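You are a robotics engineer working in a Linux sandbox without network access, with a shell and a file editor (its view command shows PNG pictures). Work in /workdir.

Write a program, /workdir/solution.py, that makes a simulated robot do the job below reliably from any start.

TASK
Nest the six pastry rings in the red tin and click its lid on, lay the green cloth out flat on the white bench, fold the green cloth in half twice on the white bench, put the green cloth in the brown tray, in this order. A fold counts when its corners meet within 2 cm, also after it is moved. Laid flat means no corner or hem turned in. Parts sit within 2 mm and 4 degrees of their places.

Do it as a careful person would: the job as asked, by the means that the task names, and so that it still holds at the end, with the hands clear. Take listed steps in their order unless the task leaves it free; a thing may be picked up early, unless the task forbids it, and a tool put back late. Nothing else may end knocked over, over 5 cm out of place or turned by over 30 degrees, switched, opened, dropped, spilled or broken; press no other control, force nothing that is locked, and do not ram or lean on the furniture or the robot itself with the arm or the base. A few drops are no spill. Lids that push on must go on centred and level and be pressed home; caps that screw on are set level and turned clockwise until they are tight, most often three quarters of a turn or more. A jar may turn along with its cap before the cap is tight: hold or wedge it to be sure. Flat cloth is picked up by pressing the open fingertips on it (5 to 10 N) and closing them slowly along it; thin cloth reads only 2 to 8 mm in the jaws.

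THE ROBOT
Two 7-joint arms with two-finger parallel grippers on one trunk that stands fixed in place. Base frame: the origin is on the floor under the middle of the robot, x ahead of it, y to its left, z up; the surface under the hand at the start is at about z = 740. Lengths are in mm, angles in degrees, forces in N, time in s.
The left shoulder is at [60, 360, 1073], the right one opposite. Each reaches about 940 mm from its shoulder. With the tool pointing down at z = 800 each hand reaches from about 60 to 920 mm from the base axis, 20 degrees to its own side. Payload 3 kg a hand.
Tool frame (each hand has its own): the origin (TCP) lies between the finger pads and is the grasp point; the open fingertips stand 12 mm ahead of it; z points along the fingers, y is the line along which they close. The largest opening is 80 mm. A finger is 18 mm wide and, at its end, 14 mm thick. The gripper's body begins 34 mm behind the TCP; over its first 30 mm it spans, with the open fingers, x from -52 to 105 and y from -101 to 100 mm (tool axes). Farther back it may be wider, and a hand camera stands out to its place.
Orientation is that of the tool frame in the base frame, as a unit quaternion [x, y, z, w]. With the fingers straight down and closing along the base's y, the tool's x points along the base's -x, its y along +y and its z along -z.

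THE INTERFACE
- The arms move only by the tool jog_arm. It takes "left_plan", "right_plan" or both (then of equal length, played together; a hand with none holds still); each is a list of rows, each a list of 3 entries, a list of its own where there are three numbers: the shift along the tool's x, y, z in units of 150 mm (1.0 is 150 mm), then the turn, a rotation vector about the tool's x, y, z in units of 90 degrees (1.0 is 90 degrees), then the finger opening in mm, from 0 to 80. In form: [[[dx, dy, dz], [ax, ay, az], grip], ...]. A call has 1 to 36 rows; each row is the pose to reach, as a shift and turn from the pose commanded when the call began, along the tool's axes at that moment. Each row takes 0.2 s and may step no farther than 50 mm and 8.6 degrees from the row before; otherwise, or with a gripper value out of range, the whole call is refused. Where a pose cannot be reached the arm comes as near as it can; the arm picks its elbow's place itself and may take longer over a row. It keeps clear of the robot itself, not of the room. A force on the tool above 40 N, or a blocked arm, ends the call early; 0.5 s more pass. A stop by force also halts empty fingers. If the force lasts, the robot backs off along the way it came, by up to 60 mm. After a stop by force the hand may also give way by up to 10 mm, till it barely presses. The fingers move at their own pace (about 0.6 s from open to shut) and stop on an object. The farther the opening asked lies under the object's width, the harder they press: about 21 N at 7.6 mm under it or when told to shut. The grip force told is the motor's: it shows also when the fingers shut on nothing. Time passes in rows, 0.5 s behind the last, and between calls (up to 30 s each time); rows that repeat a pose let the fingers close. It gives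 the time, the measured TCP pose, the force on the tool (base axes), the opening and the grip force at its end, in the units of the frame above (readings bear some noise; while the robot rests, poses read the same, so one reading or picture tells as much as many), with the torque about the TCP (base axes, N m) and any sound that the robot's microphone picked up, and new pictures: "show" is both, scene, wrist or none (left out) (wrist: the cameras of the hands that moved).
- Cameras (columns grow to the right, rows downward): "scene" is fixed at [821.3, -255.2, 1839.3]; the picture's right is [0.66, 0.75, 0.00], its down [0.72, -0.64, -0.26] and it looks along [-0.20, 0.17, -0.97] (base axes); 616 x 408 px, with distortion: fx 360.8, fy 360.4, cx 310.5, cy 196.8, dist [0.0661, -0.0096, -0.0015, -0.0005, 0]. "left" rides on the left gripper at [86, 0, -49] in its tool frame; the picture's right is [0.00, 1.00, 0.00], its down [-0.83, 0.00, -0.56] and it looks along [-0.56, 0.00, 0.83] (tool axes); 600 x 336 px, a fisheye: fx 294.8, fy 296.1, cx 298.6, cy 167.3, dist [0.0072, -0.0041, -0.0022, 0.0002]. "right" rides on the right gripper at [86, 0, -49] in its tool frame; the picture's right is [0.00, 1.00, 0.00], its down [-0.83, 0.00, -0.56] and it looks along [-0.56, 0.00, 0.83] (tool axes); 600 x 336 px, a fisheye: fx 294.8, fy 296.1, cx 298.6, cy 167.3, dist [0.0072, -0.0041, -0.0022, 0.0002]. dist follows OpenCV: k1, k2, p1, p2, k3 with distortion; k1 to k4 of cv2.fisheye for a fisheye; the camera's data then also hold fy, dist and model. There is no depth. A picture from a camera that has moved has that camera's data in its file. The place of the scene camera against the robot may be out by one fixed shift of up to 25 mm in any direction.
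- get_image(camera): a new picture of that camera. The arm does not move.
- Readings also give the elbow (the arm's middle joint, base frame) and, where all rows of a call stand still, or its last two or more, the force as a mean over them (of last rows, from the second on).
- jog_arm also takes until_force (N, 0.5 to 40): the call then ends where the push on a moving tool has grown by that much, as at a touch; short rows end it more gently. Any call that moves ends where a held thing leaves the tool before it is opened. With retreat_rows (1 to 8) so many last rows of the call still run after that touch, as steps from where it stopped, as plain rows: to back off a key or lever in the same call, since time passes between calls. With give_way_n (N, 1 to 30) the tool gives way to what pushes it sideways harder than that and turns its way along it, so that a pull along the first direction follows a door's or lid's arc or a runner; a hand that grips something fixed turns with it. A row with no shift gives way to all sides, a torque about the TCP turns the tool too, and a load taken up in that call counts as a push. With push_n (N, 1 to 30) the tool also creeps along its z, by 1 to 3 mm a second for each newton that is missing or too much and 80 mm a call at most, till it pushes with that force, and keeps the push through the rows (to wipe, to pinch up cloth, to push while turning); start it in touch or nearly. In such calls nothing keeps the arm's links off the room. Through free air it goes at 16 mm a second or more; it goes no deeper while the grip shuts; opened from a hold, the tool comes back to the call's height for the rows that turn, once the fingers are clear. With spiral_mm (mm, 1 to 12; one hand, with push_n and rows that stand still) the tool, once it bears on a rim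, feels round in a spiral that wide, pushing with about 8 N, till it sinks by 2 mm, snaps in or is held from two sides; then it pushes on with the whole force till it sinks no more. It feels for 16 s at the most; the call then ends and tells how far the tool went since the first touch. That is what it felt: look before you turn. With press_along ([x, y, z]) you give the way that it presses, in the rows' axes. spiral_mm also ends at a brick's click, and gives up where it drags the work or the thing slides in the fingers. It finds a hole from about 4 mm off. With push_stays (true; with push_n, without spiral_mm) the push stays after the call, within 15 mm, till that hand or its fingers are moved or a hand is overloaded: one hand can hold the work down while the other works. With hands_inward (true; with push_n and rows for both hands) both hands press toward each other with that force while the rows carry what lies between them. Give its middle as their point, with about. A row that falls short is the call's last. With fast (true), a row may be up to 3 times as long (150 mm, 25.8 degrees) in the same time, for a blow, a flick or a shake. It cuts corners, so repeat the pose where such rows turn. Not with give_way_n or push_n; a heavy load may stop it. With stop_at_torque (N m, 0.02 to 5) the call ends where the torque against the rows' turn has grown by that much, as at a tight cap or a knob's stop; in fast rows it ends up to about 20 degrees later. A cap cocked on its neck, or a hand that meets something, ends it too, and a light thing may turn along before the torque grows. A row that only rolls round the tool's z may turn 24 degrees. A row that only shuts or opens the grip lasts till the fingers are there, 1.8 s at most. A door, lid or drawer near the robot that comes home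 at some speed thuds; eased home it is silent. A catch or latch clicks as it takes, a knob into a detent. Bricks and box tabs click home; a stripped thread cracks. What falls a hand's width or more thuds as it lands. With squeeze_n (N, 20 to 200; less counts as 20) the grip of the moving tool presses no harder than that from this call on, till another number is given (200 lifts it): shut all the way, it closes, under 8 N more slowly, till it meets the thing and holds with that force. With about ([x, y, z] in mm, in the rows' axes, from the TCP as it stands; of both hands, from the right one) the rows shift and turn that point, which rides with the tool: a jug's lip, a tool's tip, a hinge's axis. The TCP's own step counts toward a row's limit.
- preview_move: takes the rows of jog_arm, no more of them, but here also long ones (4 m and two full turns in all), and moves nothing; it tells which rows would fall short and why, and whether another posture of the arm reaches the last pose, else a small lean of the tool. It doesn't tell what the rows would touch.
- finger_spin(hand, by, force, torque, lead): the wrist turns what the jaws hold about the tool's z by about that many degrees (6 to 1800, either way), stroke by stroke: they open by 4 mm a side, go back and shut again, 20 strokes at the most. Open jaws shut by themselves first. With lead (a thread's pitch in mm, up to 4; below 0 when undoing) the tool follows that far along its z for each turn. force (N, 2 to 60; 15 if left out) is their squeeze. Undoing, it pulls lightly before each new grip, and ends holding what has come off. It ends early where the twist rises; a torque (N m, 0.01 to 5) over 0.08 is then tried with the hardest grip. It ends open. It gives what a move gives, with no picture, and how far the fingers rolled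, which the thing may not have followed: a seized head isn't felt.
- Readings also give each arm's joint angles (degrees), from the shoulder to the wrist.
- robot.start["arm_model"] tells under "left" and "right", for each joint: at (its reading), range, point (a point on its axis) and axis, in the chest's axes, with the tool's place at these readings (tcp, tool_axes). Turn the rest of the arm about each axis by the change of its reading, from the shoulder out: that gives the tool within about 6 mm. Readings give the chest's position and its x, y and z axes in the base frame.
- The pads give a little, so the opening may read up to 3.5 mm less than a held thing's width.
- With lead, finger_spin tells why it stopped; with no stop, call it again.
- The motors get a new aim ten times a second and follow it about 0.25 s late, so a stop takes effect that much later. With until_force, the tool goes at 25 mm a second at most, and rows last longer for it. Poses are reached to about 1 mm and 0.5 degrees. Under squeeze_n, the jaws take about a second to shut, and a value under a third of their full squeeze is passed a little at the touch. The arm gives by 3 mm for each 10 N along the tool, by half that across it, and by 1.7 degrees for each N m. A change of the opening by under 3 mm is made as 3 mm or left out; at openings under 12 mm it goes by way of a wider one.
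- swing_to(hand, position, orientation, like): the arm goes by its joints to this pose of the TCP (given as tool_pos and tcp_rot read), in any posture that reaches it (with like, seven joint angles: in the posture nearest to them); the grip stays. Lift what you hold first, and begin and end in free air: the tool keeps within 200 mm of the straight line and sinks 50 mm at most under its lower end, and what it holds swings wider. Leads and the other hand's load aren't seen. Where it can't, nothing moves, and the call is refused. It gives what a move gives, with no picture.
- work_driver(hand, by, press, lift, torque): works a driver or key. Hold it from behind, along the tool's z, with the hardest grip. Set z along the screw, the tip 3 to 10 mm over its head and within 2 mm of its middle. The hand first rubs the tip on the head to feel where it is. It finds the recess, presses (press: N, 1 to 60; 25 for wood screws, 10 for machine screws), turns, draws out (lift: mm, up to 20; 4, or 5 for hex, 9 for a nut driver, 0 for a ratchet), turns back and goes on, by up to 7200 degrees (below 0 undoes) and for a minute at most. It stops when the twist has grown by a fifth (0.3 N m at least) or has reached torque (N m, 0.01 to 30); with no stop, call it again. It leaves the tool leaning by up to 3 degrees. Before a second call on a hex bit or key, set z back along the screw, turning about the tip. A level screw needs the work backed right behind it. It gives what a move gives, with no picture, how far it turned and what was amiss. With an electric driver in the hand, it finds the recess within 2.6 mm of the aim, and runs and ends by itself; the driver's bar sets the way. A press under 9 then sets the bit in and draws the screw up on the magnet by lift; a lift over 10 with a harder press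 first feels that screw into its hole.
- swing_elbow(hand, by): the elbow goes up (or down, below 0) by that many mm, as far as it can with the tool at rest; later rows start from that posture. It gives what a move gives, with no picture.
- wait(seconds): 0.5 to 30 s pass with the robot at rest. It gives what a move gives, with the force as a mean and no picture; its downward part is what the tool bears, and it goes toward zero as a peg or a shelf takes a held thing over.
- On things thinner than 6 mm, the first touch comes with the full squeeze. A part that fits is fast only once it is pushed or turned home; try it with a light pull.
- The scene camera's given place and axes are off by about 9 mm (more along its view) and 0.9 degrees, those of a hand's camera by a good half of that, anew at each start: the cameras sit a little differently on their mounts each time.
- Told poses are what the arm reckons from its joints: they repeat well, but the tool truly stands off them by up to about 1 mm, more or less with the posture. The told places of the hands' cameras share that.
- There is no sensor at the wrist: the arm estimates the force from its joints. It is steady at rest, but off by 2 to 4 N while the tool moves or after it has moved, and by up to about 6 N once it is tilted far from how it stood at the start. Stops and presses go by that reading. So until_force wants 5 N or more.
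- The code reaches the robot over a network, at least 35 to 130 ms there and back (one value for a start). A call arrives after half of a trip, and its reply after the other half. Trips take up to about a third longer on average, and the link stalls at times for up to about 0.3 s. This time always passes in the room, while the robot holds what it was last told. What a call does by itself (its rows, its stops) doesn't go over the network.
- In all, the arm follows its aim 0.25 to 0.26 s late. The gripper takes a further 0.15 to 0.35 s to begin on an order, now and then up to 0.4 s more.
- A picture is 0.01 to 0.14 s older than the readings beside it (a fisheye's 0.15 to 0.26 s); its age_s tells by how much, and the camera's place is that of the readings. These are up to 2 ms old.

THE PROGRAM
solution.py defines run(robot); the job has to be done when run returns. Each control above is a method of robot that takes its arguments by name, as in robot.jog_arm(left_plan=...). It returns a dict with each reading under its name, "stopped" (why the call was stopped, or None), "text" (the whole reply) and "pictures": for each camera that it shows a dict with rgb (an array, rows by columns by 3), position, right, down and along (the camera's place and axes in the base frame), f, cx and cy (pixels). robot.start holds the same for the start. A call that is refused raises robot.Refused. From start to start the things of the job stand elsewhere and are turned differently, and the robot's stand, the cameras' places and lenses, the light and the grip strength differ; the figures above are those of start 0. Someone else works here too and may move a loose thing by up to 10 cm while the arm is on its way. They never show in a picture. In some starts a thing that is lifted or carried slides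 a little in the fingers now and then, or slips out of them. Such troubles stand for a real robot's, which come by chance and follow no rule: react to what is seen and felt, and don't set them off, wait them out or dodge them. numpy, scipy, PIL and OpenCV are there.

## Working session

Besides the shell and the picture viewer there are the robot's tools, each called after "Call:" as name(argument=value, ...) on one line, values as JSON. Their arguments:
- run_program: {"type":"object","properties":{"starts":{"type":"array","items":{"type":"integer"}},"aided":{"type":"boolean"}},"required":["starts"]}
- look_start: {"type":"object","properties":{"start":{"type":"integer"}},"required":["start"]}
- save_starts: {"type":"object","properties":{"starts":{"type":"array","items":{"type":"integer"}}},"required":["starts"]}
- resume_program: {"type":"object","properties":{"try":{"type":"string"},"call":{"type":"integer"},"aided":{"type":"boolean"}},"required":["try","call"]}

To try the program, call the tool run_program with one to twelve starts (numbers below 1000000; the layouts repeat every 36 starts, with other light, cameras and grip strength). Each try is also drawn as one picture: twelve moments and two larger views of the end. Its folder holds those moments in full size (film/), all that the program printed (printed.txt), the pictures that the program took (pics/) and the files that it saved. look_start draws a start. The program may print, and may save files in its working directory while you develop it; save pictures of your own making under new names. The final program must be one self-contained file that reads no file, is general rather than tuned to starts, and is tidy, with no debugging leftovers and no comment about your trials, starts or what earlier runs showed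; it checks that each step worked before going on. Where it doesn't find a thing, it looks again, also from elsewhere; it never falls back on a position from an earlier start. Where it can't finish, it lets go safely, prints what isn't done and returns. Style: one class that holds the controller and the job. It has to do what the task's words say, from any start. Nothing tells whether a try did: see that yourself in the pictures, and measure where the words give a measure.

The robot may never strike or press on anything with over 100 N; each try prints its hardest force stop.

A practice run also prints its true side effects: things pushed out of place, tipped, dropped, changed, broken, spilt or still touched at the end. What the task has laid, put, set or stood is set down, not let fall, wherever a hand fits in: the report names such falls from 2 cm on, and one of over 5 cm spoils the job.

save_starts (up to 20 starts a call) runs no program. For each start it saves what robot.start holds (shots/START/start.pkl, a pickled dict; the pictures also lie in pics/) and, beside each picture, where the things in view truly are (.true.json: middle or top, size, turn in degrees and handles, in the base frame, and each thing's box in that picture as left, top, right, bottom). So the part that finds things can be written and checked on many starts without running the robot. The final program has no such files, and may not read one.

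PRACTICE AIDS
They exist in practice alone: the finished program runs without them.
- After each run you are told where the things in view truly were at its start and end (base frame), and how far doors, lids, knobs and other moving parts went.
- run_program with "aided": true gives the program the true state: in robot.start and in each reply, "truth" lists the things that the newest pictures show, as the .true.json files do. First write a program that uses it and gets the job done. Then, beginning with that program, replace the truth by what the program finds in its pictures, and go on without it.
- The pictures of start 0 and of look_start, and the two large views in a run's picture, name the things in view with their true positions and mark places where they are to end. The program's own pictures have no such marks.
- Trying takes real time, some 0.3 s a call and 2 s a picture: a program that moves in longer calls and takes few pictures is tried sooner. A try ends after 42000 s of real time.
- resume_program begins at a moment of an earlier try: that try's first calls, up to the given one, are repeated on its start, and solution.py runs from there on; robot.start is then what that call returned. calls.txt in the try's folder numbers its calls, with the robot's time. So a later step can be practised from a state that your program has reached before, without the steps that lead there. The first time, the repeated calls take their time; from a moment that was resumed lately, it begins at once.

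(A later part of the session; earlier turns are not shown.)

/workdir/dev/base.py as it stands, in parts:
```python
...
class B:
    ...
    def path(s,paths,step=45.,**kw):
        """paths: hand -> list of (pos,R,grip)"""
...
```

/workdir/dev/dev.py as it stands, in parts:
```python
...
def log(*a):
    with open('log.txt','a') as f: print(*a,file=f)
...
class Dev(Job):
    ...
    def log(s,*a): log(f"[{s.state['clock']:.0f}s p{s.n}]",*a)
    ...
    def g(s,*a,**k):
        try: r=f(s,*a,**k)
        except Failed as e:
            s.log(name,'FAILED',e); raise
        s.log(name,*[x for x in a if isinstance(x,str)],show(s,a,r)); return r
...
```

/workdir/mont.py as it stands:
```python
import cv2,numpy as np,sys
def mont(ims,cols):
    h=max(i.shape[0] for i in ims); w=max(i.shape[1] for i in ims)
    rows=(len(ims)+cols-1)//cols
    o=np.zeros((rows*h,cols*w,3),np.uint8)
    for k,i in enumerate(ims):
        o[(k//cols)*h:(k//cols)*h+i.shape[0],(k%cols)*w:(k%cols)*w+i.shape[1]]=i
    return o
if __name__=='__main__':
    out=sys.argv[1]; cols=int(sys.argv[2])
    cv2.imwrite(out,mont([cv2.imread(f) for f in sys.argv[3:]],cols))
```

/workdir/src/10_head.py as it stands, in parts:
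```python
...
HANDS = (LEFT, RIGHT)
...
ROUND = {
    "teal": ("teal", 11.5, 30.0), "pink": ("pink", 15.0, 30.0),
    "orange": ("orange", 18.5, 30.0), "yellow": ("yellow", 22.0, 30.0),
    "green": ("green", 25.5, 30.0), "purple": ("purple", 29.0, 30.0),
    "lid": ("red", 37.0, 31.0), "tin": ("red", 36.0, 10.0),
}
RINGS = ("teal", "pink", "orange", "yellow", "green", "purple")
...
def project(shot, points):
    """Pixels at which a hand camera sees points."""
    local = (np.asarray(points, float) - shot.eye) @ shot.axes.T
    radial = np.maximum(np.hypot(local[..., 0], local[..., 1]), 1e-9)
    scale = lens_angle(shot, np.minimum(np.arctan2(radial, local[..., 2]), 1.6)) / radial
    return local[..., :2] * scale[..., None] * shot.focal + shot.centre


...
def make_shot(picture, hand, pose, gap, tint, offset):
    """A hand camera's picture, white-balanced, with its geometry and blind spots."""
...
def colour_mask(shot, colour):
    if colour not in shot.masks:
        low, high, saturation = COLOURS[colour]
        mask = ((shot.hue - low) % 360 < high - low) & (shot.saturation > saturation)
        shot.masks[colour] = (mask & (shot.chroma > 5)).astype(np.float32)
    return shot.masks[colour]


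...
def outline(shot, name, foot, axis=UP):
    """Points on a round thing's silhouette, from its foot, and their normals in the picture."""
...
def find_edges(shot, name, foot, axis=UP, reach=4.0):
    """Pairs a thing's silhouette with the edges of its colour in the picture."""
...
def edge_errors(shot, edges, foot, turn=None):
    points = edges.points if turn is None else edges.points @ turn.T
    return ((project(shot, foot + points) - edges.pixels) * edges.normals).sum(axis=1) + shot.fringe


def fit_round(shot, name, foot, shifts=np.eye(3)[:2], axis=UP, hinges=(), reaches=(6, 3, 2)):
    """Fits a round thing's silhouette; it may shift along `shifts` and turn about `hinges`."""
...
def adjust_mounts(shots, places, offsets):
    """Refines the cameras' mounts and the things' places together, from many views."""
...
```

```bash
cd /workdir && cat src/40_rings.py; cat dev/dev.py dev/e4.py
```

```text
    # ------------------------------------------------------------ finding the tin and its rings

    def survey(self, names):
        """Looks over the bench until these things are found; returns the pictures."""
        views = [((420, 280), 380, 0), ((700, 280), 380, 0), ((560, 130), 330, -85),
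                 ((560, 420), 330, -85), ((800, 100), 260, 0), ((800, 430), 260, 0),
                 ((330, 100), 260, 0), ((330, 430), 260, 0), ((560, -150), 330, -30)]
        self.park(RIGHT)
        shots, found = [], {name: [] for name in names}
        for xy, height, yaw in views:
            shots.append(self.look_from(LEFT, self.view_pose(LEFT, np.array(xy), height, yaw)))
            for name in names:
                found[name] += detect_round(shots[-1], name)
            best = {}
            for name in names:
                fits = [fit for fit in found[name] if name != "tin" or not any(
                    np.linalg.norm(fit.foot - lid.foot) < 45 and lid.match > 0.7
                    for shot in shots for lid in detect_round(shot, "lid"))]
                fits = [fit for fit in fits if fit.match > (0.5 if name == "tin" else 0.62)]
                if fits:
                    best[name] = max(fits, key=lambda fit: sum(
                        other.match * other.count for other in fits
                        if np.linalg.norm(other.foot - fit.foot) < 20) + fit.match).foot
            if len(best) == len(names) and len(shots) >= 2:
                break
        self.places.update(best)
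        missing = [name for name in names if name not in best]
        if missing:
            raise Failed("not found on the bench: " + ", ".join(missing))
        return shots

    def calibrate(self, shots):
        """Finds how the hand cameras sit on their mounts, from views of the rings all round."""
        rings = np.array([self.places[name][:2] for name in RINGS])
        middle = (rings.mean(axis=0) + [560, 280]) / 2
        near = min(rings, key=lambda xy: np.linalg.norm(xy - [560, 250]))
        for yaw, xy, height in ((80, middle, 270), (80, near, 140), (-5, near, 140),
                                (-90, near, 140), (-175, near, 140), (-175, middle, 270)):
            yaw += self.bearing(LEFT, xy)
            shots.append(self.look_from(LEFT, self.view_pose(LEFT, xy, height, yaw), z=830))
        self.park(LEFT)
        near = min(rings, key=lambda xy: np.linalg.norm(xy - [430, 0]))
        for yaw, xy, height in ((0, (middle + near) / 2, 330), (0, near, 170), (90, near, 170),
                                (-80, near, 200)):
            yaw += self.bearing(RIGHT, xy)
            shots.append(self.look_from(RIGHT, self.view_pose(RIGHT, xy, height, yaw)))
        self.park(RIGHT)
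        mounts, self.places, _ = adjust_mounts(shots, self.places, self.mount)
        self.mount.update(mounts)
        green = sum(map_of(shot, colour_mask(shot, "cloth") * shot.visible, BENCH_Z + 25) for shot in shots[:2])
        green = cv2.morphologyEx((green > 0.5).astype(np.uint8), cv2.MORPH_OPEN, disc(9))
        self.pile = to_bench(np.argwhere(green[::6, ::6])[:, ::-1] * 6)

    def locate(self, shot, name):
        """Updates a thing's place from a close picture; gives how far off it was, or None."""
        known = self.places[name]
        fit = fit_round(shot, name, known)
        if fit.match < 0.6 or np.linalg.norm(fit.foot - known) > 6:
            rival = {"tin": "lid", "lid": "tin"}.get(name)
            fits = [fit for fit in [fit] + detect_round(shot, name)
                    if fit.match >= 0.6 and np.linalg.norm(fit.foot - known) < 130
                    and (rival is None or np.linalg.norm(fit.foot - self.places[rival]) > 40)]
            if not fits:
                return None
            fit = max(fits, key=lambda fit: fit.match * fit.count)
        self.places[name] = fit.foot
        return float(np.linalg.norm(fit.foot - known))

    # ------------------------------------------------------------ moving the rings and the lid

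    @staticmethod
    def width(name):
        return KNOB if name == "lid" else 2 * ROUND[name][1]

    @staticmethod
    def hold_height(name):
        """The TCP above the foot of a held thing."""
        return 47.0 if name == "lid" else 33.0

    def obstacles(self, skip):
        """Rows of x, y, radius and top of what stands on the bench."""
        rows = []
        for name, foot in self.places.items():
            if name not in skip and name not in self.nested:
                rows.append([*foot[:2], ROUND[name][1], BENCH_Z + (34 if name == "tin" else 31)])
                if name == "lid":
                    rows.append([*foot[:2], KNOB / 2, BENCH_Z + KNOB_TOP])
        return np.reshape(rows, (-1, 4))

    def clearance(self, pose, opening, skip):
        """The least distance of the hand's parts from the things round about."""
        fingers = [[x, side * (opening / 2 + y), z] for x in (-9, 9) for side in (-1, 1)
                   for y, z in ((0, TIP), (14, TIP), (20, -4), (30, -18))]
        body = [[x, y, -34] for x in (-52, -20, 20, 60, 105) for y in range(-100, 101, 25)]
        points = pose[:3] + np.array(fingers + body) @ tool_axes(pose).T
        things = np.vstack([self.obstacles(skip),
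                            np.c_[self.pile, np.tile([-8, BENCH_Z + 40], (len(self.pile), 1))]])
        level = np.linalg.norm(points[:, None, :2] - things[:, :2], axis=2) - things[:, 2]
        return float(np.maximum(level, 2 * (points[:, None, 2] - things[:, 3])).min(initial=100))

    def best_grasp(self, name, foot, tilt):
        """The cost and pose of the best grasp, with this tilt, of a thing whose foot is there."""
        options = [(np.inf, None)]
        bearing = self.bearing(LEFT, foot)
        skip = (name, "tin") if foot[2] > BENCH_Z else (name,)
        for twist in range(-180, 91, 15):
            pose = pose_at(foot, foot[2] + self.hold_height(name), bearing + twist, tilt)
            slack = min(self.slack(LEFT, pose), self.slack(LEFT, shifted(pose, 60 * UP)),
                        self.slack(LEFT, self.close_view(pose)))
            room = self.clearance(pose, self.width(name) + 12, skip) if slack > 0 else 0
            if room > 2:
                options.append((abs(twist) / 30 + tilt / 3 + max(0, 16 - room) + max(0, 25 - slack) / 3, pose))
        return min(options, key=lambda option: option[0])

    def close_view(self, grasp):
        """A pose above a grasp from which the camera sees the thing's side well."""
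        axes = tool_axes(grasp)
        offset = np.linalg.norm((axes @ [86.0, 0.0, -49.0])[:2])
        aside = np.sqrt(max(0.0, 84.0 ** 2 - offset ** 2)) * axes[:, 1]
        return min((shifted(grasp, side * aside + 48 * UP) for side in (-1, 1)),
                   key=lambda pose: abs(np.linalg.norm(pose[:2] - self.shoulder[LEFT][:2]) - 550))

    def seat(self, name):
        return self.places["tin"] + UP * (LID_SEAT if name == "lid" else TIN_FLOOR)

    def plan_transfer(self, name):
        """The grasp of a thing, and where it goes: onto the tin or, failing that, nearer."""
        def plans(target):
            for tilt in (0, 10, 19, 27):
                pick, place = (self.best_grasp(name, foot, tilt) for foot in (self.places[name], target))
                yield pick[0] + place[0], pick[1], place[1]

        cost, pick, place = min(plans(self.seat(name)), key=lambda plan: plan[0])
        if np.isfinite(cost):
            return pick, place, True
        cost, pick, place = min(plans(self.free_spot(name)), key=lambda plan: plan[0])
        if not np.isfinite(cost):
            raise Failed(f"no way to grasp the {name} one")
        return pick, place, False

    def free_spot(self, name):
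        """A place in easy reach, between the things, that is as far from them all as can be."""
        things = np.vstack([self.obstacles((name,))[:, :2], self.pile])
        middle = np.mean([foot[:2] for foot in self.places.values()], axis=0)
        spots = [middle + [dx, dy] for dx in range(-80, 81, 20) for dy in range(-120, 121, 20)]
        best = max(spots, key=lambda xy: min(np.linalg.norm(things - xy, axis=1).min(), 130)
                   - abs(np.linalg.norm(xy - self.shoulder[LEFT][:2]) - 560) / 5)
        return np.r_[best, BENCH_Z]

    def pick_up(self, name):
        """Takes a ring or the lid; gives the plan for it."""
        for _ in range(5):
            pick, place, final = self.plan_transfer(name)
            self.grip[LEFT] = min(self.width(name) + 12, 80.0)
            off = self.locate(self.look_from(LEFT, self.close_view(pick), z=840), name)
            if off is None:
                self.survey([name])
            elif off < 8:
                break
        else:
            raise Failed(f"the {name} one was not where it was seen")
        pick[:2] = self.places[name][:2]
        self.go(LEFT, shifted(pick, 45 * UP), shifted(pick, 22 * UP), speed=150)
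        if not self.go(LEFT, pick, until_force=8):
            raise Failed(f"the fingers met something on the way to the {name} one")
        self.fingers([LEFT], 0, squeeze_n=40 if name == "lid" else 22)
        if abs(self.gap(LEFT) - self.width(name) + 1) > 3.5:
            raise Failed(f"the grasp of the {name} one missed")
        return place, final

    def carry(self, name, goal):
        """Carries a held thing to a pose, no higher than the things on the way call for."""
        start = self.pose(LEFT)
        track = np.array([a[:2] + (b[:2] - a[:2]) * t for poses in [self.route(LEFT, start, goal, goal[2])]
                          for a, b in zip(poses, poses[1:]) for t in np.linspace(0, 1, 25)])
        things = np.vstack([self.obstacles((name,)), [[0, 0, 0, BENCH_Z + 34]],
                            np.c_[self.pile, np.tile([0, BENCH_Z + 70], (len(self.pile), 1))]])
        distance = np.linalg.norm(track[:, None] - things[:, :2], axis=2).min(axis=0) - things[:, 2]
        top = things[distance < ROUND[name][1] + 15, 3].max(initial=BENCH_Z + 34)
        z = top + 9 + self.hold_height(name)
        self.go(LEFT, raised(start, z), speed=150, dwell=1)
        if not self.state["stopped"]:
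            self.travel(LEFT, goal, z, speed=180, dwell=3)
        if abs(self.gap(LEFT) - self.width(name) + 1) > 4 or self.state["stopped"]:
            raise Failed(f"the {name} one slipped")

    def held(self, shot, name):
        """The fit of the thing in the fingers."""
        axes = tool_axes(shot.pose)
        fits = (fit_round(shot, name, shot.pose[:3] - UP * (self.hold_height(name) + sunk), np.eye(3),
                          hinges=[axes[:, 1]] if name != "teal" else [], reaches=(14, 6, 2))
                for sunk in (0, 6))
        return max(fits, key=lambda fit: fit.match)

    def aim(self, name, place):
        """Brings a held thing over the tin; gives the pose at which it would sit in its seat."""
        for _ in range(5):
            place[:2] = self.places["tin"][:2]
            self.carry(name, self.close_view(place)) if _ == 0 else self.travel(LEFT, self.close_view(place), 0, dwell=3)
            shot = self.shoot(LEFT)
            off = self.locate(shot, "tin")
            if off is None:
                self.survey(["tin"])
                place = self.best_grasp(name, self.seat(name), place[4])[1]
                if place is None:
                    break
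            elif off < 4:
                fit = self.held(shot, name)
                if fit.match < 0.55:
                    break
                return np.r_[self.seat(name) + shot.pose[:3] - fit.foot, shot.pose[3:]]
        raise Failed(f"the {name} one could not be brought over the tin")

    def release(self, name):
        self.fingers([LEFT], self.width(name) + 10, squeeze_n=200)
        self.go(LEFT, shifted(self.pose(LEFT), 40 * UP), speed=150)

    def set_down(self, name, pose):
        """Sets a held thing on the bench."""
        self.carry(name, shifted(pose, 45 * UP))
        self.go(LEFT, shifted(pose, -6 * UP), until_force=6)
        self.places[name] = np.r_[pose[:2], BENCH_Z]
        self.release(name)

    def lower_into_seat(self, name, seated):
        """Lowers a held thing from clear above the rings; tells whether it went all the way."""
        above = shifted(seated, (30 if name == "lid" else 36) * UP)
        self.go(LEFT, raised(above, max(above[2], self.pose(LEFT)[2] - 5)), speed=150)
        self.settle(LEFT, above)
        self.go(LEFT, shifted(seated, -4 * UP), until_force=6)
        return self.pose(LEFT)[2] < seated[2] + (7 if name == "lid" else 3.5)

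    def bring_to_tin(self, name):
        """Picks a thing up and lowers it into its seat; the hand still holds it."""
        place, final = self.pick_up(name)
        if not final:
            self.set_down(name, place)
            place, final = self.pick_up(name)
        for _ in range(4):
            if final and self.lower_into_seat(name, self.aim(name, place)):
                return
        raise Failed(f"the {name} one did not go into its seat")

    def centre_ring(self, name):
        """Checks that the ring just placed stands in the middle of the tin, and shifts it if not."""
        for _ in range(4):
            grasp = self.best_grasp(name, self.seat(name), round(self.pose(LEFT)[4]))[1]
            shot = self.look_from(LEFT, self.close_view(grasp), z=0)
            fit = fit_round(shot, name, self.seat(name)) if self.locate(shot, "tin") is not None else None
            if fit is None or fit.match < 0.4:
                raise Failed(f"the {name} ring is not seen in the tin")
            error = self.seat(name) - fit.foot
            if np.linalg.norm(error) < 1.2:
                return
            grasp[:2] = fit.foot[:2]
            self.settle(LEFT, shifted(grasp, 22 * UP))
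            self.go(LEFT, grasp, until_force=8)
            self.fingers([LEFT], 0, squeeze_n=22)
            self.settle(LEFT, shifted(grasp, error + 3 * UP))
            self.go(LEFT, shifted(grasp, error - 3 * UP), until_force=6)
            self.release(name)

    def nest_ring(self, name):
        self.bring_to_tin(name)
        self.release(name)
        self.nested.append(name)
        self.centre_ring(name)

    def close_tin(self):
        self.snapped = False
        self.bring_to_tin("lid")
        for force in (20, 27, 30):
            if not self.snapped:
                self.fingers([LEFT], *[0] * 8, push_n=force)
        if not self.snapped:
            self.go(LEFT, shifted(self.pose(LEFT), -4 * UP), until_force=6)
        self.release("lid")
        self.nested.append("lid")
        if not self.snapped:
            raise Failed("the lid did not click")

    def fill_tin(self):
        self.calibrate(self.survey(list(ROUND)))
        for name in RINGS:
            self.nest_ring(name)
        self.close_tin()


import pickle, time, traceback
np.set_printoptions(precision=1, suppress=True, linewidth=220)
def log(*a):
    with open('log.txt','a') as f: print(*a,file=f)
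def tname(n): return n.replace(' pastry ring','').replace('red tin lid','lid').replace('red tin','tin').replace('green cloth','cloth')
class Dev(Job):
    n=0
    def __init__(s,robot):
        super().__init__(robot); s.T={}; s.see(robot.start); s.t0=time.time()
    def see(s,r):
        for t in r.get('truth') or []: s.T[tname(t['name'])]=t
    def log(s,*a): log(f"[{s.state['clock']:.0f}s p{s.n}]",*a)
    def jog(s,plans,**o):
        super().jog(plans,**o)
        for l in s.state['text'].split('\n'):
            if not l.startswith(('left_','right_','chest','clock','left joints allow','right joints allow')) and 'as much as was asked' not in l: s.log('  !',l[:200])
    def shoot(s,hand):
        real=s.robot.get_image; box={}
        class P:
            def get_image(_,camera):
                box['r']=real(camera=camera); return box['r']
        rob=s.robot; s.robot=P()
        try: shot=super().shoot(hand)
        finally: s.robot=rob
        s.n+=1; s.see(box['r']); shot.n=s.n
        pickle.dump((box['r']['pictures'][hand],box['r'].get('truth'),dict(hand=hand,pose=shot.pose,gap=s.gap(hand),tint=s.tint[hand],mount=s.mount[hand])),open(f'p{s.n:03d}_{hand}.pkl','wb'))
        return shot
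    def scene(s):
        r=s.robot.get_image(camera='scene'); s.n+=1; s.see(r)
        pickle.dump((r['pictures']['scene'],r.get('truth'),{}),open(f'p{s.n:03d}_scene.pkl','wb'))
def traced(name,show=lambda s,a,r:''):
    f=getattr(Job,name)
    def g(s,*a,**k):
        try: r=f(s,*a,**k)
        except Failed as e:
            s.log(name,'FAILED',e); raise
        s.log(name,*[x for x in a if isinstance(x,str)],show(s,a,r)); return r
    setattr(Dev,name,g)
def guarded(s,f):
    try: f()
    except Failed as e: s.log('FAILED',e); print('FAILED',e)
    except Exception: s.log(traceback.format_exc()); print(traceback.format_exc()[-400:])
    s.log('END real',int(time.time()-s.t0))
def terr(s,n): return (s.places[n][:2]-s.T[n]['centre'][:2]) if n in s.T else ''
traced('survey',lambda s,a,r:f"{len(r)} views")
traced('calibrate',lambda s,a,r:f"{s.mount} {[terr(s,n) for n in s.places]}".replace('array',''))
_am=adjust_mounts
def adjust_mounts(*a):
    r=_am(*a); log('resid',r[2]); return r
traced('locate',lambda s,a,r:f"off {r} err {terr(s,a[1])}")
traced('pick_up',lambda s,a,r:f"{s.pose(LEFT)} gap {s.gap(LEFT)} {r}")
traced('held',lambda s,a,r:f"{(r.foot-a[0].pose[:3])@tool_axes(a[0].pose)} ax {np.degrees(r.axis[:2])} m {r.match:.2f}")
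traced('lower_into_seat',lambda s,a,r:f"{r} {s.pose(LEFT)-a[1]}")
_fr=fit_round
def fit_round(shot,name,foot,*a,**k):
    r=_fr(shot,name,foot,*a,**k)
    if foot[2]==744: log('   nested fit',name,r.foot-foot,round(r.match,2))
    return r
traced('centre_ring',lambda s,a,r:f"TRUE {np.array(s.T[a[0]]['centre'])-s.T['tin']['centre']}" if s.T else '')
traced('close_tin')
def run(robot):
    s=Dev(robot); guarded(s,s.fill_tin)
```

```bash
cd /workdir && cat runs/008_start1/log.txt | cut -c1-260
```

```text
[7s p2] survey 2 views
resid 0.4342015827451239
[54s p12] calibrate {'left': ([ 0.1, -5.4,  8.1, -0.2,  0. , -0.1, -0.3]), 'right': ([ 6.6, -3.3, 13.1, -0.1,  0.7,  0.1, -0.3])} [([-1.4,  0.4]), ([-1. ,  0.2]), ([-1.9,  1.7]), ([-1.6,  1.1]), ([-1.8,  0. ]), ([-0.6,  1.7]), ([-2.4, -0. ]), ([0.4, 2.2])]
[59s p13] locate teal off 0.5094739956772664 err [-0.9  0.5]
[63s p13] pick_up teal [628.8 283.7 772.4  -7.7   0.1  -0.1] gap 22.3 (array([543.4, 412.2, 777. ,   6.1,   0. ,   0. ]), True)
[66s p14] locate tin off 2.373984110442171 err [-0.8  0.2]
[66s p14] held teal [-0.9  0.4 33.5] ax [0. 0.] m 0.89
[71s p14] lower_into_seat teal True [ 0.  -0.4 -1.1 -0.1  0.   0. ]
[74s p15] locate tin off 0.3624777255862436 err [-0.7  0.6]
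   nested fit teal [-0.8  0.2  0. ] 0.93
[74s p15] centre_ring teal TRUE [-1.  0.  9.]
[77s p16] locate pink off 0.39954586663921005 err [-0.7  0.4]
[81s p16] pick_up pink [664.8 227.9 773.7 -12.7  -0.2  -0.3] gap 29.1 (array([542.3, 410.6, 777. ,   5.9,   0. ,   0. ]), True)
[84s p17] locate tin off 0.4044806471471422 err [-0.6  0.2]
[84s p17] held pink [-0.7  0.3 34.2] ax [0.6 0.1] m 1.00
[89s p17] lower_into_seat pink True [ 0.1 -0.2 -1.   0.   0.   0. ]
[92s p18] locate tin off 0.34626044423293395 err [-0.9  0.3]
   nested fit pink [-0.9 -0.3  0. ] 0.93
[92s p18] centre_ring pink TRUE [-1.  0.  9.]
[95s p19] locate orange off 1.6939595510684 err [-1.3  0.1]
[99s p19] pick_up orange [457.  464.7 772.8  14.9   0.2   0.1] gap 36.0 (array([542.1, 410.3, 777. ,   5.9,   0. ,   0. ]), True)
[102s p20] locate tin off 0.16971846098587334 err [-0.9  0.1]
[102s p20] held orange [-0.9  0.4 33.6] ax [0.1 0. ] m 1.00
[108s p20] lower_into_seat orange True [-0.4 -0.1 -0.6 -0.   0.   0. ]
[111s p21] locate tin off 0.18477548522180298 err [-0.7  0.2]
   nested fit orange [-1.5 -0.3  0. ] 0.93
[123s p22] locate tin off 0.1837567698105916 err [-0.9  0.2]
   nested fit orange [-0.   1.3  0. ] 0.86
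[134s p23] locate tin off 0.07766747579912762 err [-0.9  0.3]
   nested fit orange [-0.9  0.6  0. ] 0.98
[134s p23] centre_ring orange TRUE [0. 1. 9.]
[138s p24] locate yellow off 1.0140337573864406 err [-0.7  0.7]
[142s p24] pick_up yellow [360.8 105.8 773.3 -40.3  -0.1  -0.1] gap 43.2 (array([542.1, 410.3, 777. ,   5.9,   0. ,   0. ]), True)
[146s p25] locate tin off 0.3731187957712761 err [-0.7 -0. ]
[146s p25] held yellow [ 0.2  0.3 32.9] ax [-0.2 -0. ] m 1.00
[150s p25] lower_into_seat yellow True [-0.  -0.1  0.2  0.  -0.   0.1]
[154s p26] locate tin off 0.138534485920238 err [-0.7  0.1]
   nested fit yellow [-0.3 -0.1  0. ] 0.76
[154s p26] centre_ring yellow TRUE [0. 0. 9.]
[156s p27] locate green off 0.6042154007800793 err [-1.3 -0.3]
[160s p27] pick_up green [418.9 361.9 772.8   0.3  -0.2  -0.2] gap 50.3 (array([542.3, 410.1, 777. ,   5.9,   0. ,   0. ]), True)
[163s p28] locate tin off 0.11702508340911966 err [-0.7 -0. ]
[163s p28] held green [-1.7  0.6 33.1] ax [0.2 0. ] m 0.94
[167s p28] lower_into_seat green True [-0.2 -0.8 -0.3  0.  -0.1 -0. ]
[171s p29] locate tin off 0.3591067707885319 err [-0.6  0.3]
   nested fit green [-1.6 -0.9  0. ] 0.47
[182s p30] locate tin off 0.21342689440186183 err [-0.8  0.4]
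   nested fit green [0.7 0.4 0. ] 0.76
[182s p30] centre_ring green TRUE [2. 1. 9.]
[185s p31] locate purple off 1.051491396535409 err [-1.2  0.8]
[189s p31] pick_up purple [758.4 409.5 772.5   3.9  -0.2  -0. ] gap 57.0 (array([542.2, 410.4, 777. ,   5.9,   0. ,   0. ]), True)
[192s p32] locate tin off 0.30601242847531096 err [-0.5  0.5]
[192s p32] held purple [-0.9  0.6 32.3] ax [0.5 0.1] m 1.00
[196s p32] lower_into_seat purple True [0.2 0.8 0.4 0.  0.  0. ]
[200s p33] locate tin off 0.19444894183972472 err [-0.5  0.3]
   nested fit purple [-0.4  0.9  0. ] 0.57
[200s p33] centre_ring purple TRUE [0. 1. 9.]
[203s p34] locate lid off None err [-2.4 -0. ]
[208s p36] survey 2 views
[211s p37] locate lid off None err [-1.6  0.5]
[216s p39] survey 2 views
[219s p40] locate lid off None err [-1.5  0.4]
[224s p42] survey 2 views
[227s p43] locate lid off None err [-1.1  0.3]
[232s p45] survey 2 views
[235s p46] locate lid off None err [-1.   0.5]
[240s p48] survey 2 views
[240s p48] pick_up FAILED the lid one was not where it was seen
[240s p48] close_tin FAILED the lid one was not where it was seen
[240s p48] FAILED the lid one was not where it was seen
[240s p48] END real 350
```

```bash
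cd /workdir && cat runs/008_start6/log.txt | cut -c1-220; echo; cat runs/008_start13/log.txt | cut -c1-220; cat pk.py
```

```text
[23s p7] survey 7 views
[57s p15]   ! right hand out of reach, approached as far as the arm can: row 7 (row 7: the arm would meet the other arm; short by 4.0 mm and 6.0 degrees)
resid 0.4881012130592094
[68s p17] calibrate {'left': ([ 0.6, -0.8,  7.8, -0.1, -0.4,  0.3, -0. ]), 'right': ([-4.6, -0.8,  1.4, -0.1, -0.3, -0.5, -0. ])} [([-0. , -0.3]), ([0.4, 0.4]), ([ 0.6, -0.9]), ([-0.2, -0.9]), ([0. , 0.7]), ([0.9, 0. ]),
[74s p18] locate teal off 0.5325317499865115 err [ 0.1 -0.8]
[78s p18] pick_up teal [573.7 191.4 772.8 -17.9  -0.1   0.1] gap 22.1 (array([667.2, 125.2, 777. , -21.1,   0. ,   0. ]), True)
[81s p19] locate tin off 10.190353461687884 err [ 1.2 -0.6]
[83s p20] locate tin off 0.22162216169590293 err [ 1.3 -0.8]
[83s p20] held teal [-1.8 -0.9 34.5] ax [0. 0.] m 0.90
[87s p20] lower_into_seat teal True [ 0.   0.  -1.9 -0.1 -0.   0.4]
[90s p21] locate tin off 0.2569069563445832 err [ 1.1 -0.6]
   nested fit teal [-2.   0.8  0. ] 0.86
[101s p22] locate tin off 0.22895038557063704 err [ 1.2 -0.5]
   nested fit teal [-0.5 -0.2  0. ] 0.81
[101s p22] centre_ring teal TRUE [2. 0. 9.]
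[104s p23] locate pink off None err [0.4 0.4]
[110s p25] survey 2 views
[113s p26] locate pink off None err [0.1 0.1]
[118s p28] survey 2 views
[122s p29] locate pink off None err [ 0.4 -0.2]
[127s p31] survey 2 views
[130s p32] locate pink off 0.2761892600318166 err [ 0.1 -0.2]
[134s p32] pick_up pink [488.7 306.5 772.7  38.1   0.4   0. ] gap 29.2 (array([673.2, 133.5, 777. , -20.3,   0. ,   0. ]), True)
[136s p32]   ! stopped in row 3 (left hand): the held thing left the tool; the commanded pose is now the measured one
[136s p32] FAILED the pink one slipped
[136s p32] END real 187

[11s p3] survey 3 views
resid 0.4602682366493614
[63s p13] calibrate {'left': ([ 1.3, -2.1, -0.3, -0.2, -0.3,  0.7,  0. ]), 'right': ([ 2.8,  0.2,  4.2, -0.2, -0.2,  0.4, -0.1])} [([-0. , -0.9]), ([-1.3,  0.7]), ([ 60.5, -60. ]), ([-0.1,  0.8]), ([-1.6,  1.6]), ([-0.5,
[68s p14] locate teal off 1.550115681203812 err [0.9 0.4]
[72s p14] pick_up teal [391.6  37.1 772.3 -44.2  -0.1   0. ] gap 22.3 (array([551.5, 265.1, 777. , -10.9,   0. ,   0. ]), True)
[76s p15] locate tin off 3.0849696350937656 err [1.2 0.7]
[76s p15] held teal [-0.3  1.2 32.8] ax [0. 0.] m 0.78
[80s p15] lower_into_seat teal True [ 0.1  0.1 -0.6  0.   0.1 -0. ]
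[84s p16] locate tin off 0.0924920637133899 err [1.3 0.7]
   nested fit teal [-0.9  0.6  0. ] 0.93
[84s p16] centre_ring teal TRUE [0. 0. 9.]
[84s p16] pick_up FAILED no way to grasp the pink one
[84s p16] FAILED no way to grasp the pink one
[84s p16] END real 110
import pickle,sys,cv2,numpy as np,glob
from mont import mont
d=sys.argv[1]; cols=int(sys.argv[2]); sc=float(sys.argv[3])
ims=[]
for n in sys.argv[4:]:
    dd=d
    if ':' in n: dd,n=n.split(':'); dd=glob.glob(f'runs/*{dd}')[-1]
    f=glob.glob(f'{dd}/p{int(n):03d}_*.pkl')[0]
    im=cv2.cvtColor(pickle.load(open(f,'rb'))[0]['rgb'],cv2.COLOR_RGB2BGR)
    im=cv2.resize(im,None,fx=sc,fy=sc,interpolation=cv2.INTER_CUBIC if sc>1 else cv2.INTER_AREA)
    cv2.putText(im,n,(3,14),0,.5,(0,255,255),1); ims.append(im)
cv2.imwrite('view/a.png',mont(ims,cols))
```

```bash
cd /workdir && python3 pk.py runs/008_start1 2 1.3 34 008_start6:23 008_start6:32 008_start1:29
```

```text
(no output)
```

View /workdir/view/a.png

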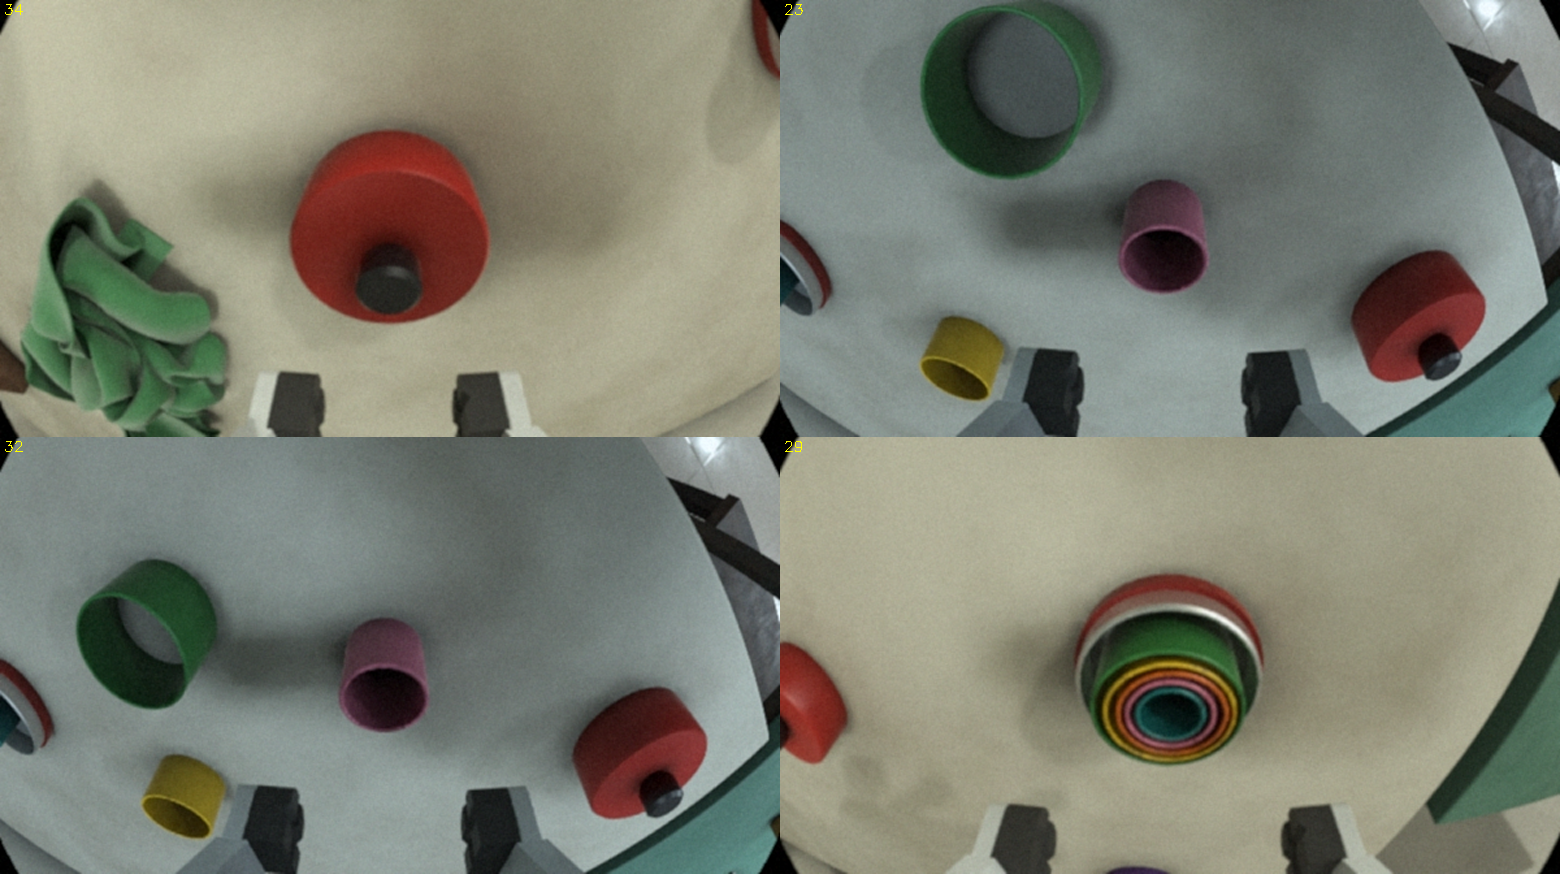

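```bash
cd /workdir && cat > dev/off.py <<'EOF'
import pickle,glob,sys,os
exec(open('/workdir/src/10_head.py').read())
for _f in sorted(glob.glob('/workdir/src/2*.py')): exec(open(_f).read())
sys.path.insert(0,'/workdir')
from mont import mont
np.set_printoptions(precision=2, suppress=True, linewidth=200)
def tname(n): return n.replace(' pastry ring','').replace('red tin lid','lid').replace('red tin','tin').replace('green cloth','cloth')
def load(d,n,mount=None):
    f=glob.glob(f'/workdir/runs/{d}/p{int(n):03d}_*.pkl')[0]
    p,t,m=pickle.load(open(f,'rb'))
    s=make_shot(p,m['hand'],m['pose'],m['gap'],m['tint'],m['mount'] if mount is None else mount)
    s.rgb=p['rgb']; s.T={tname(x['name']):x for x in t or []}; s.meta=m
    return s
def big(s,k=3): return cv2.resize(cv2.cvtColor(s.rgb,cv2.COLOR_RGB2BGR),None,fx=k,fy=k,interpolation=cv2.INTER_CUBIC)
def dots(im,px,c,k=3,r=2):
    for p in np.reshape(px,(-1,2)): cv2.circle(im,tuple(int(round(v)) for v in (p+.5)*k-.5),r,c,-1)
EOF
cat > dev/t5.py <<'EOF'
exec(open('dev/off.py').read())
ims=[]
for d,n,name in (('008_start1',34,'lid'),('008_start6',23,'pink')):
    s=load(d,n); foot=np.r_[s.T[name]['centre'][:2],740]
    f=fit_round(s,name,foot); print(f, s.T[name])
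    im=big(s); pts,nr=outline(s,name,f.foot); dots(im,project(s,f.foot+pts),(0,255,255))
    e=find_edges(s,name,f.foot,reach=6); dots(im,e.pixels,(255,0,0))
    c=(project(s,f.foot+[0,0,15])*3).astype(int); ims.append(im[c[1]-330:c[1]+330,c[0]-330:c[0]+330])
    m=colour_mask(s,ROUND[name][0]); m=cv2.resize(m,None,fx=3,fy=3)[c[1]-330:c[1]+330,c[0]-330:c[0]+330]; 
    q=project(s,f.foot+[0,0,15]).astype(int)
    print(s.hue[q[1]-30:q[1]+30:4,q[0]], s.meta['tint'])
    if name=='lid':
        for r in (36,37,38,39):
            for h in (22,25,28,31):
                ROUND['lid']=('red',r,h); g=fit_round(s,name,foot); print(r,h,g.foot-foot,round(g.match,2))
cv2.imwrite('view/a.png',mont(ims,2))
EOF
python3 dev/t5.py
```

```text
namespace(foot=array([592.2 , 184.19, 740.  ]), axis=array([0., 0., 1.]), match=0.4880952380952381, count=41) {'name': 'red tin lid', 'centre': [593.0, 184.0, 764.0], 'size': [74.0, 74.0, 49.0], 'yaw': 89.0, 'tilt': 0, 'foot_top_z': [740.0, 789.0]}
[  1.98   1.99   3.32   3.13   2.69   4.03   3.38   1.89   4.52   2.24 359.49 355.19 351.73 347.34 237.46] [1.06 1.04 0.9 ]
36 22 [-2.11  0.73  0.  ] 0.47
36 25 [-2.11  0.73  0.  ] 0.49
36 28 [-1.9   0.69  0.  ] 0.51
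36 31 [-2.34  0.76  0.  ] 0.94
37 22 [-0.86  0.23  0.  ] 0.51
37 25 [-0.41  0.09  0.  ] 0.42
37 28 [-0.66  0.15  0.  ] 0.95
37 31 [-0.8   0.19  0.  ] 0.49
38 22 [ 1.59 -0.6   0.  ] 0.37
38 25 [ 1.37 -0.54  0.  ] 0.72
38 28 [0.15 0.3  0.  ] 0.29
38 31 [ 0.82 -0.24  0.  ] 0.25
39 22 [ 3.96 -1.44  0.  ] 0.77
39 25 [ 1.39 -0.42  0.  ] 0.33
39 28 [ 2.3  -0.55  0.  ] 0.13
39 31 [ 2.3  -0.45  0.  ] 0.14
namespace(foot=array([488.16, 306.78, 740.  ]), axis=array([0., 0., 1.]), match=0.524390243902439, count=43) {'name': 'pink pastry ring', 'centre': [488.0, 307.0, 755.0], 'size': [30.0, 30.0, 30.0], 'yaw': 127.0, 'tilt': 0, 'foot_top_z': [740.0, 770.0]}
[342.69 339.82 342.65 340.74 341.85 338.22 335.99 336.17 327.65 342.1  339.44 348.93 347.34 339.1  336.83] [0.95 1.03 1.01]
```

View /workdir/view/a.png

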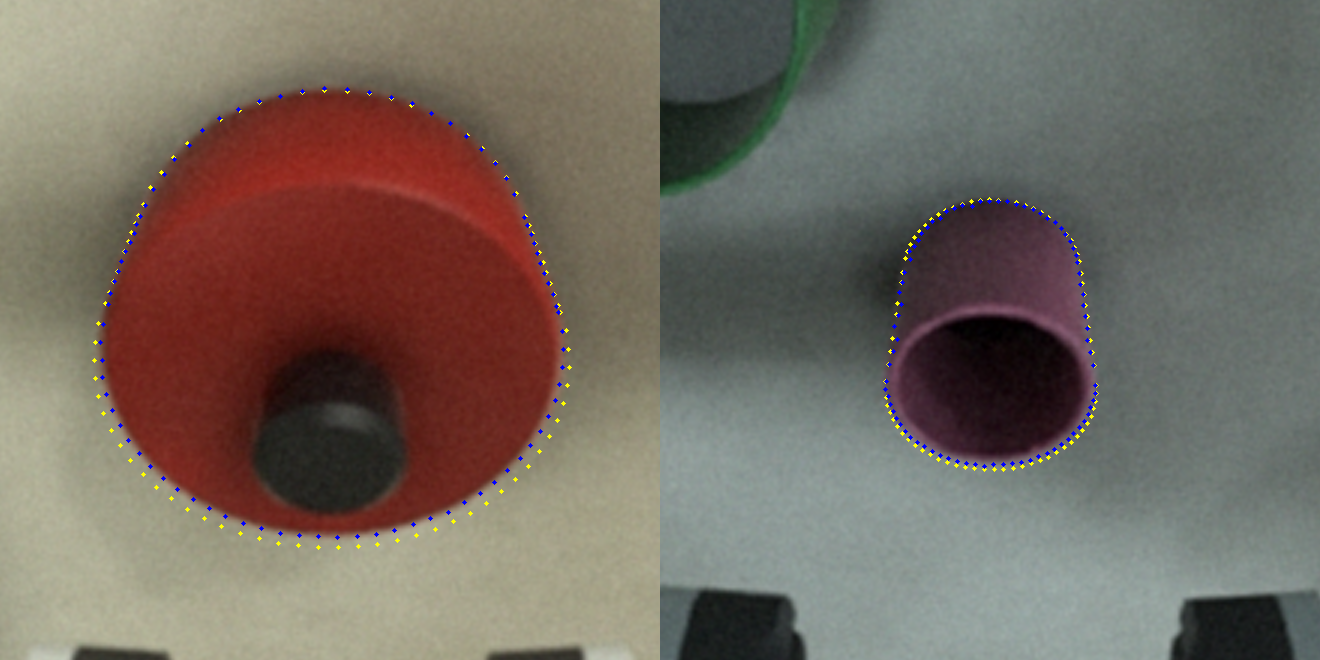

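```bash
cd /workdir && cat > dev/t6.py <<'EOF'
exec(open('dev/off.py').read())
import re
for st in (1,6,9,13,29):
    d=f'008_start{st}'
    L=open(f'runs/{d}/log.txt').read(); n=int(re.search(r'p(\d+)\] calibrate',L).group(1))
    shots=[load(d,i,np.zeros(7)) for i in range(1,n+1)]
    T={}
    for s in shots:
        for k,v in s.T.items(): T.setdefault(k,v)
    places={k:np.r_[T[k]['centre'][:2],740.] for k in RINGS}
    m,p,r=adjust_mounts(shots,places,{h:np.zeros(7) for h in HANDS})
    print(st,m['left'],m['right'],round(r,2),np.array([p[k][:2]-places[k][:2] for k in p]).mean(0))
    for name in ('lid','tin'):
        foot=np.r_[T[name]['centre'][:2],740.]
        old=ROUND[name]
        def cost(x):
            ROUND[name]=('red',x[0],x[1]); es=[]
            for s in shots:
                e=find_edges(s,name,foot+[x[2],x[3],0],reach=3)
                if len(e.points)>25: es.append(edge_errors(s,e,foot+[x[2],x[3],0]))
            es=np.concatenate(es); return np.mean(np.minimum(np.abs(es),1.5))
        from scipy.optimize import minimize
        x0=[37,28,0,0] if name=='lid' else [36,10,0,0]
        res=minimize(cost,x0,method='Nelder-Mead',options=dict(initial_simplex=np.vstack([x0,x0+np.eye(4)]),maxfev=120))
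        print('   ',name,res.x,round(res.fun,2)); ROUND[name]=old
EOF
time python3 dev/t6.py
```

```text
1 [ 0.19 -5.53  8.31 -0.16  0.05  0.02 -0.26] [-2.28 -1.25 13.42 -0.28 -0.5   0.01 -0.21] 0.41 [-0.94  0.63]
    lid [36.19 29.56 -1.63  0.52] 0.47
    tin [37.08 10.66 -0.53 -1.24] 0.44
6 [ 0.59 -0.73  7.79 -0.15 -0.41  0.27  0.02] [-4.55 -0.76  1.44 -0.18 -0.29 -0.41  0.03] 0.46 [ 0.23 -0.18]
    lid [35.35 29.28  0.74 -0.11] 0.47
    tin [36.01 10.63 -0.19 -0.28] 0.68
9 [-2.19  0.78  8.78 -0.18  0.29 -0.03 -0.03] [ 0.84 -0.6   2.99  0.33 -0.38 -0.29  0.11] 0.37 [0.48 1.11]
    lid [36.28 28.74  0.79  1.21] 0.43
    tin [36.3   9.77  0.35  0.6 ] 0.48
13 [ 1.2  -2.09 -0.29 -0.16 -0.31  0.7   0.05] [ 2.34  0.12  5.31 -0.23 -0.32  0.36  0.08] 0.43 [-0.64  0.48]
    lid [35.97 28.39  0.55  0.16] 0.48
    tin [35.89 10.13  0.62  0.81] 0.57
29 [ 0.5  -2.18  5.29 -0.07  0.11  0.21 -0.23] [ 2.77  1.68 -1.41 -0.24 -0.58  0.24 -0.05] 0.42 [ 0.22 -0.31]
    lid [36.68 27.89  0.83 -1.08] 0.24
    tin [36.   11.75 -0.36 -0.98] 0.44
real	0m15.921s
user	0m18.481s
sys	0m0.340s
```

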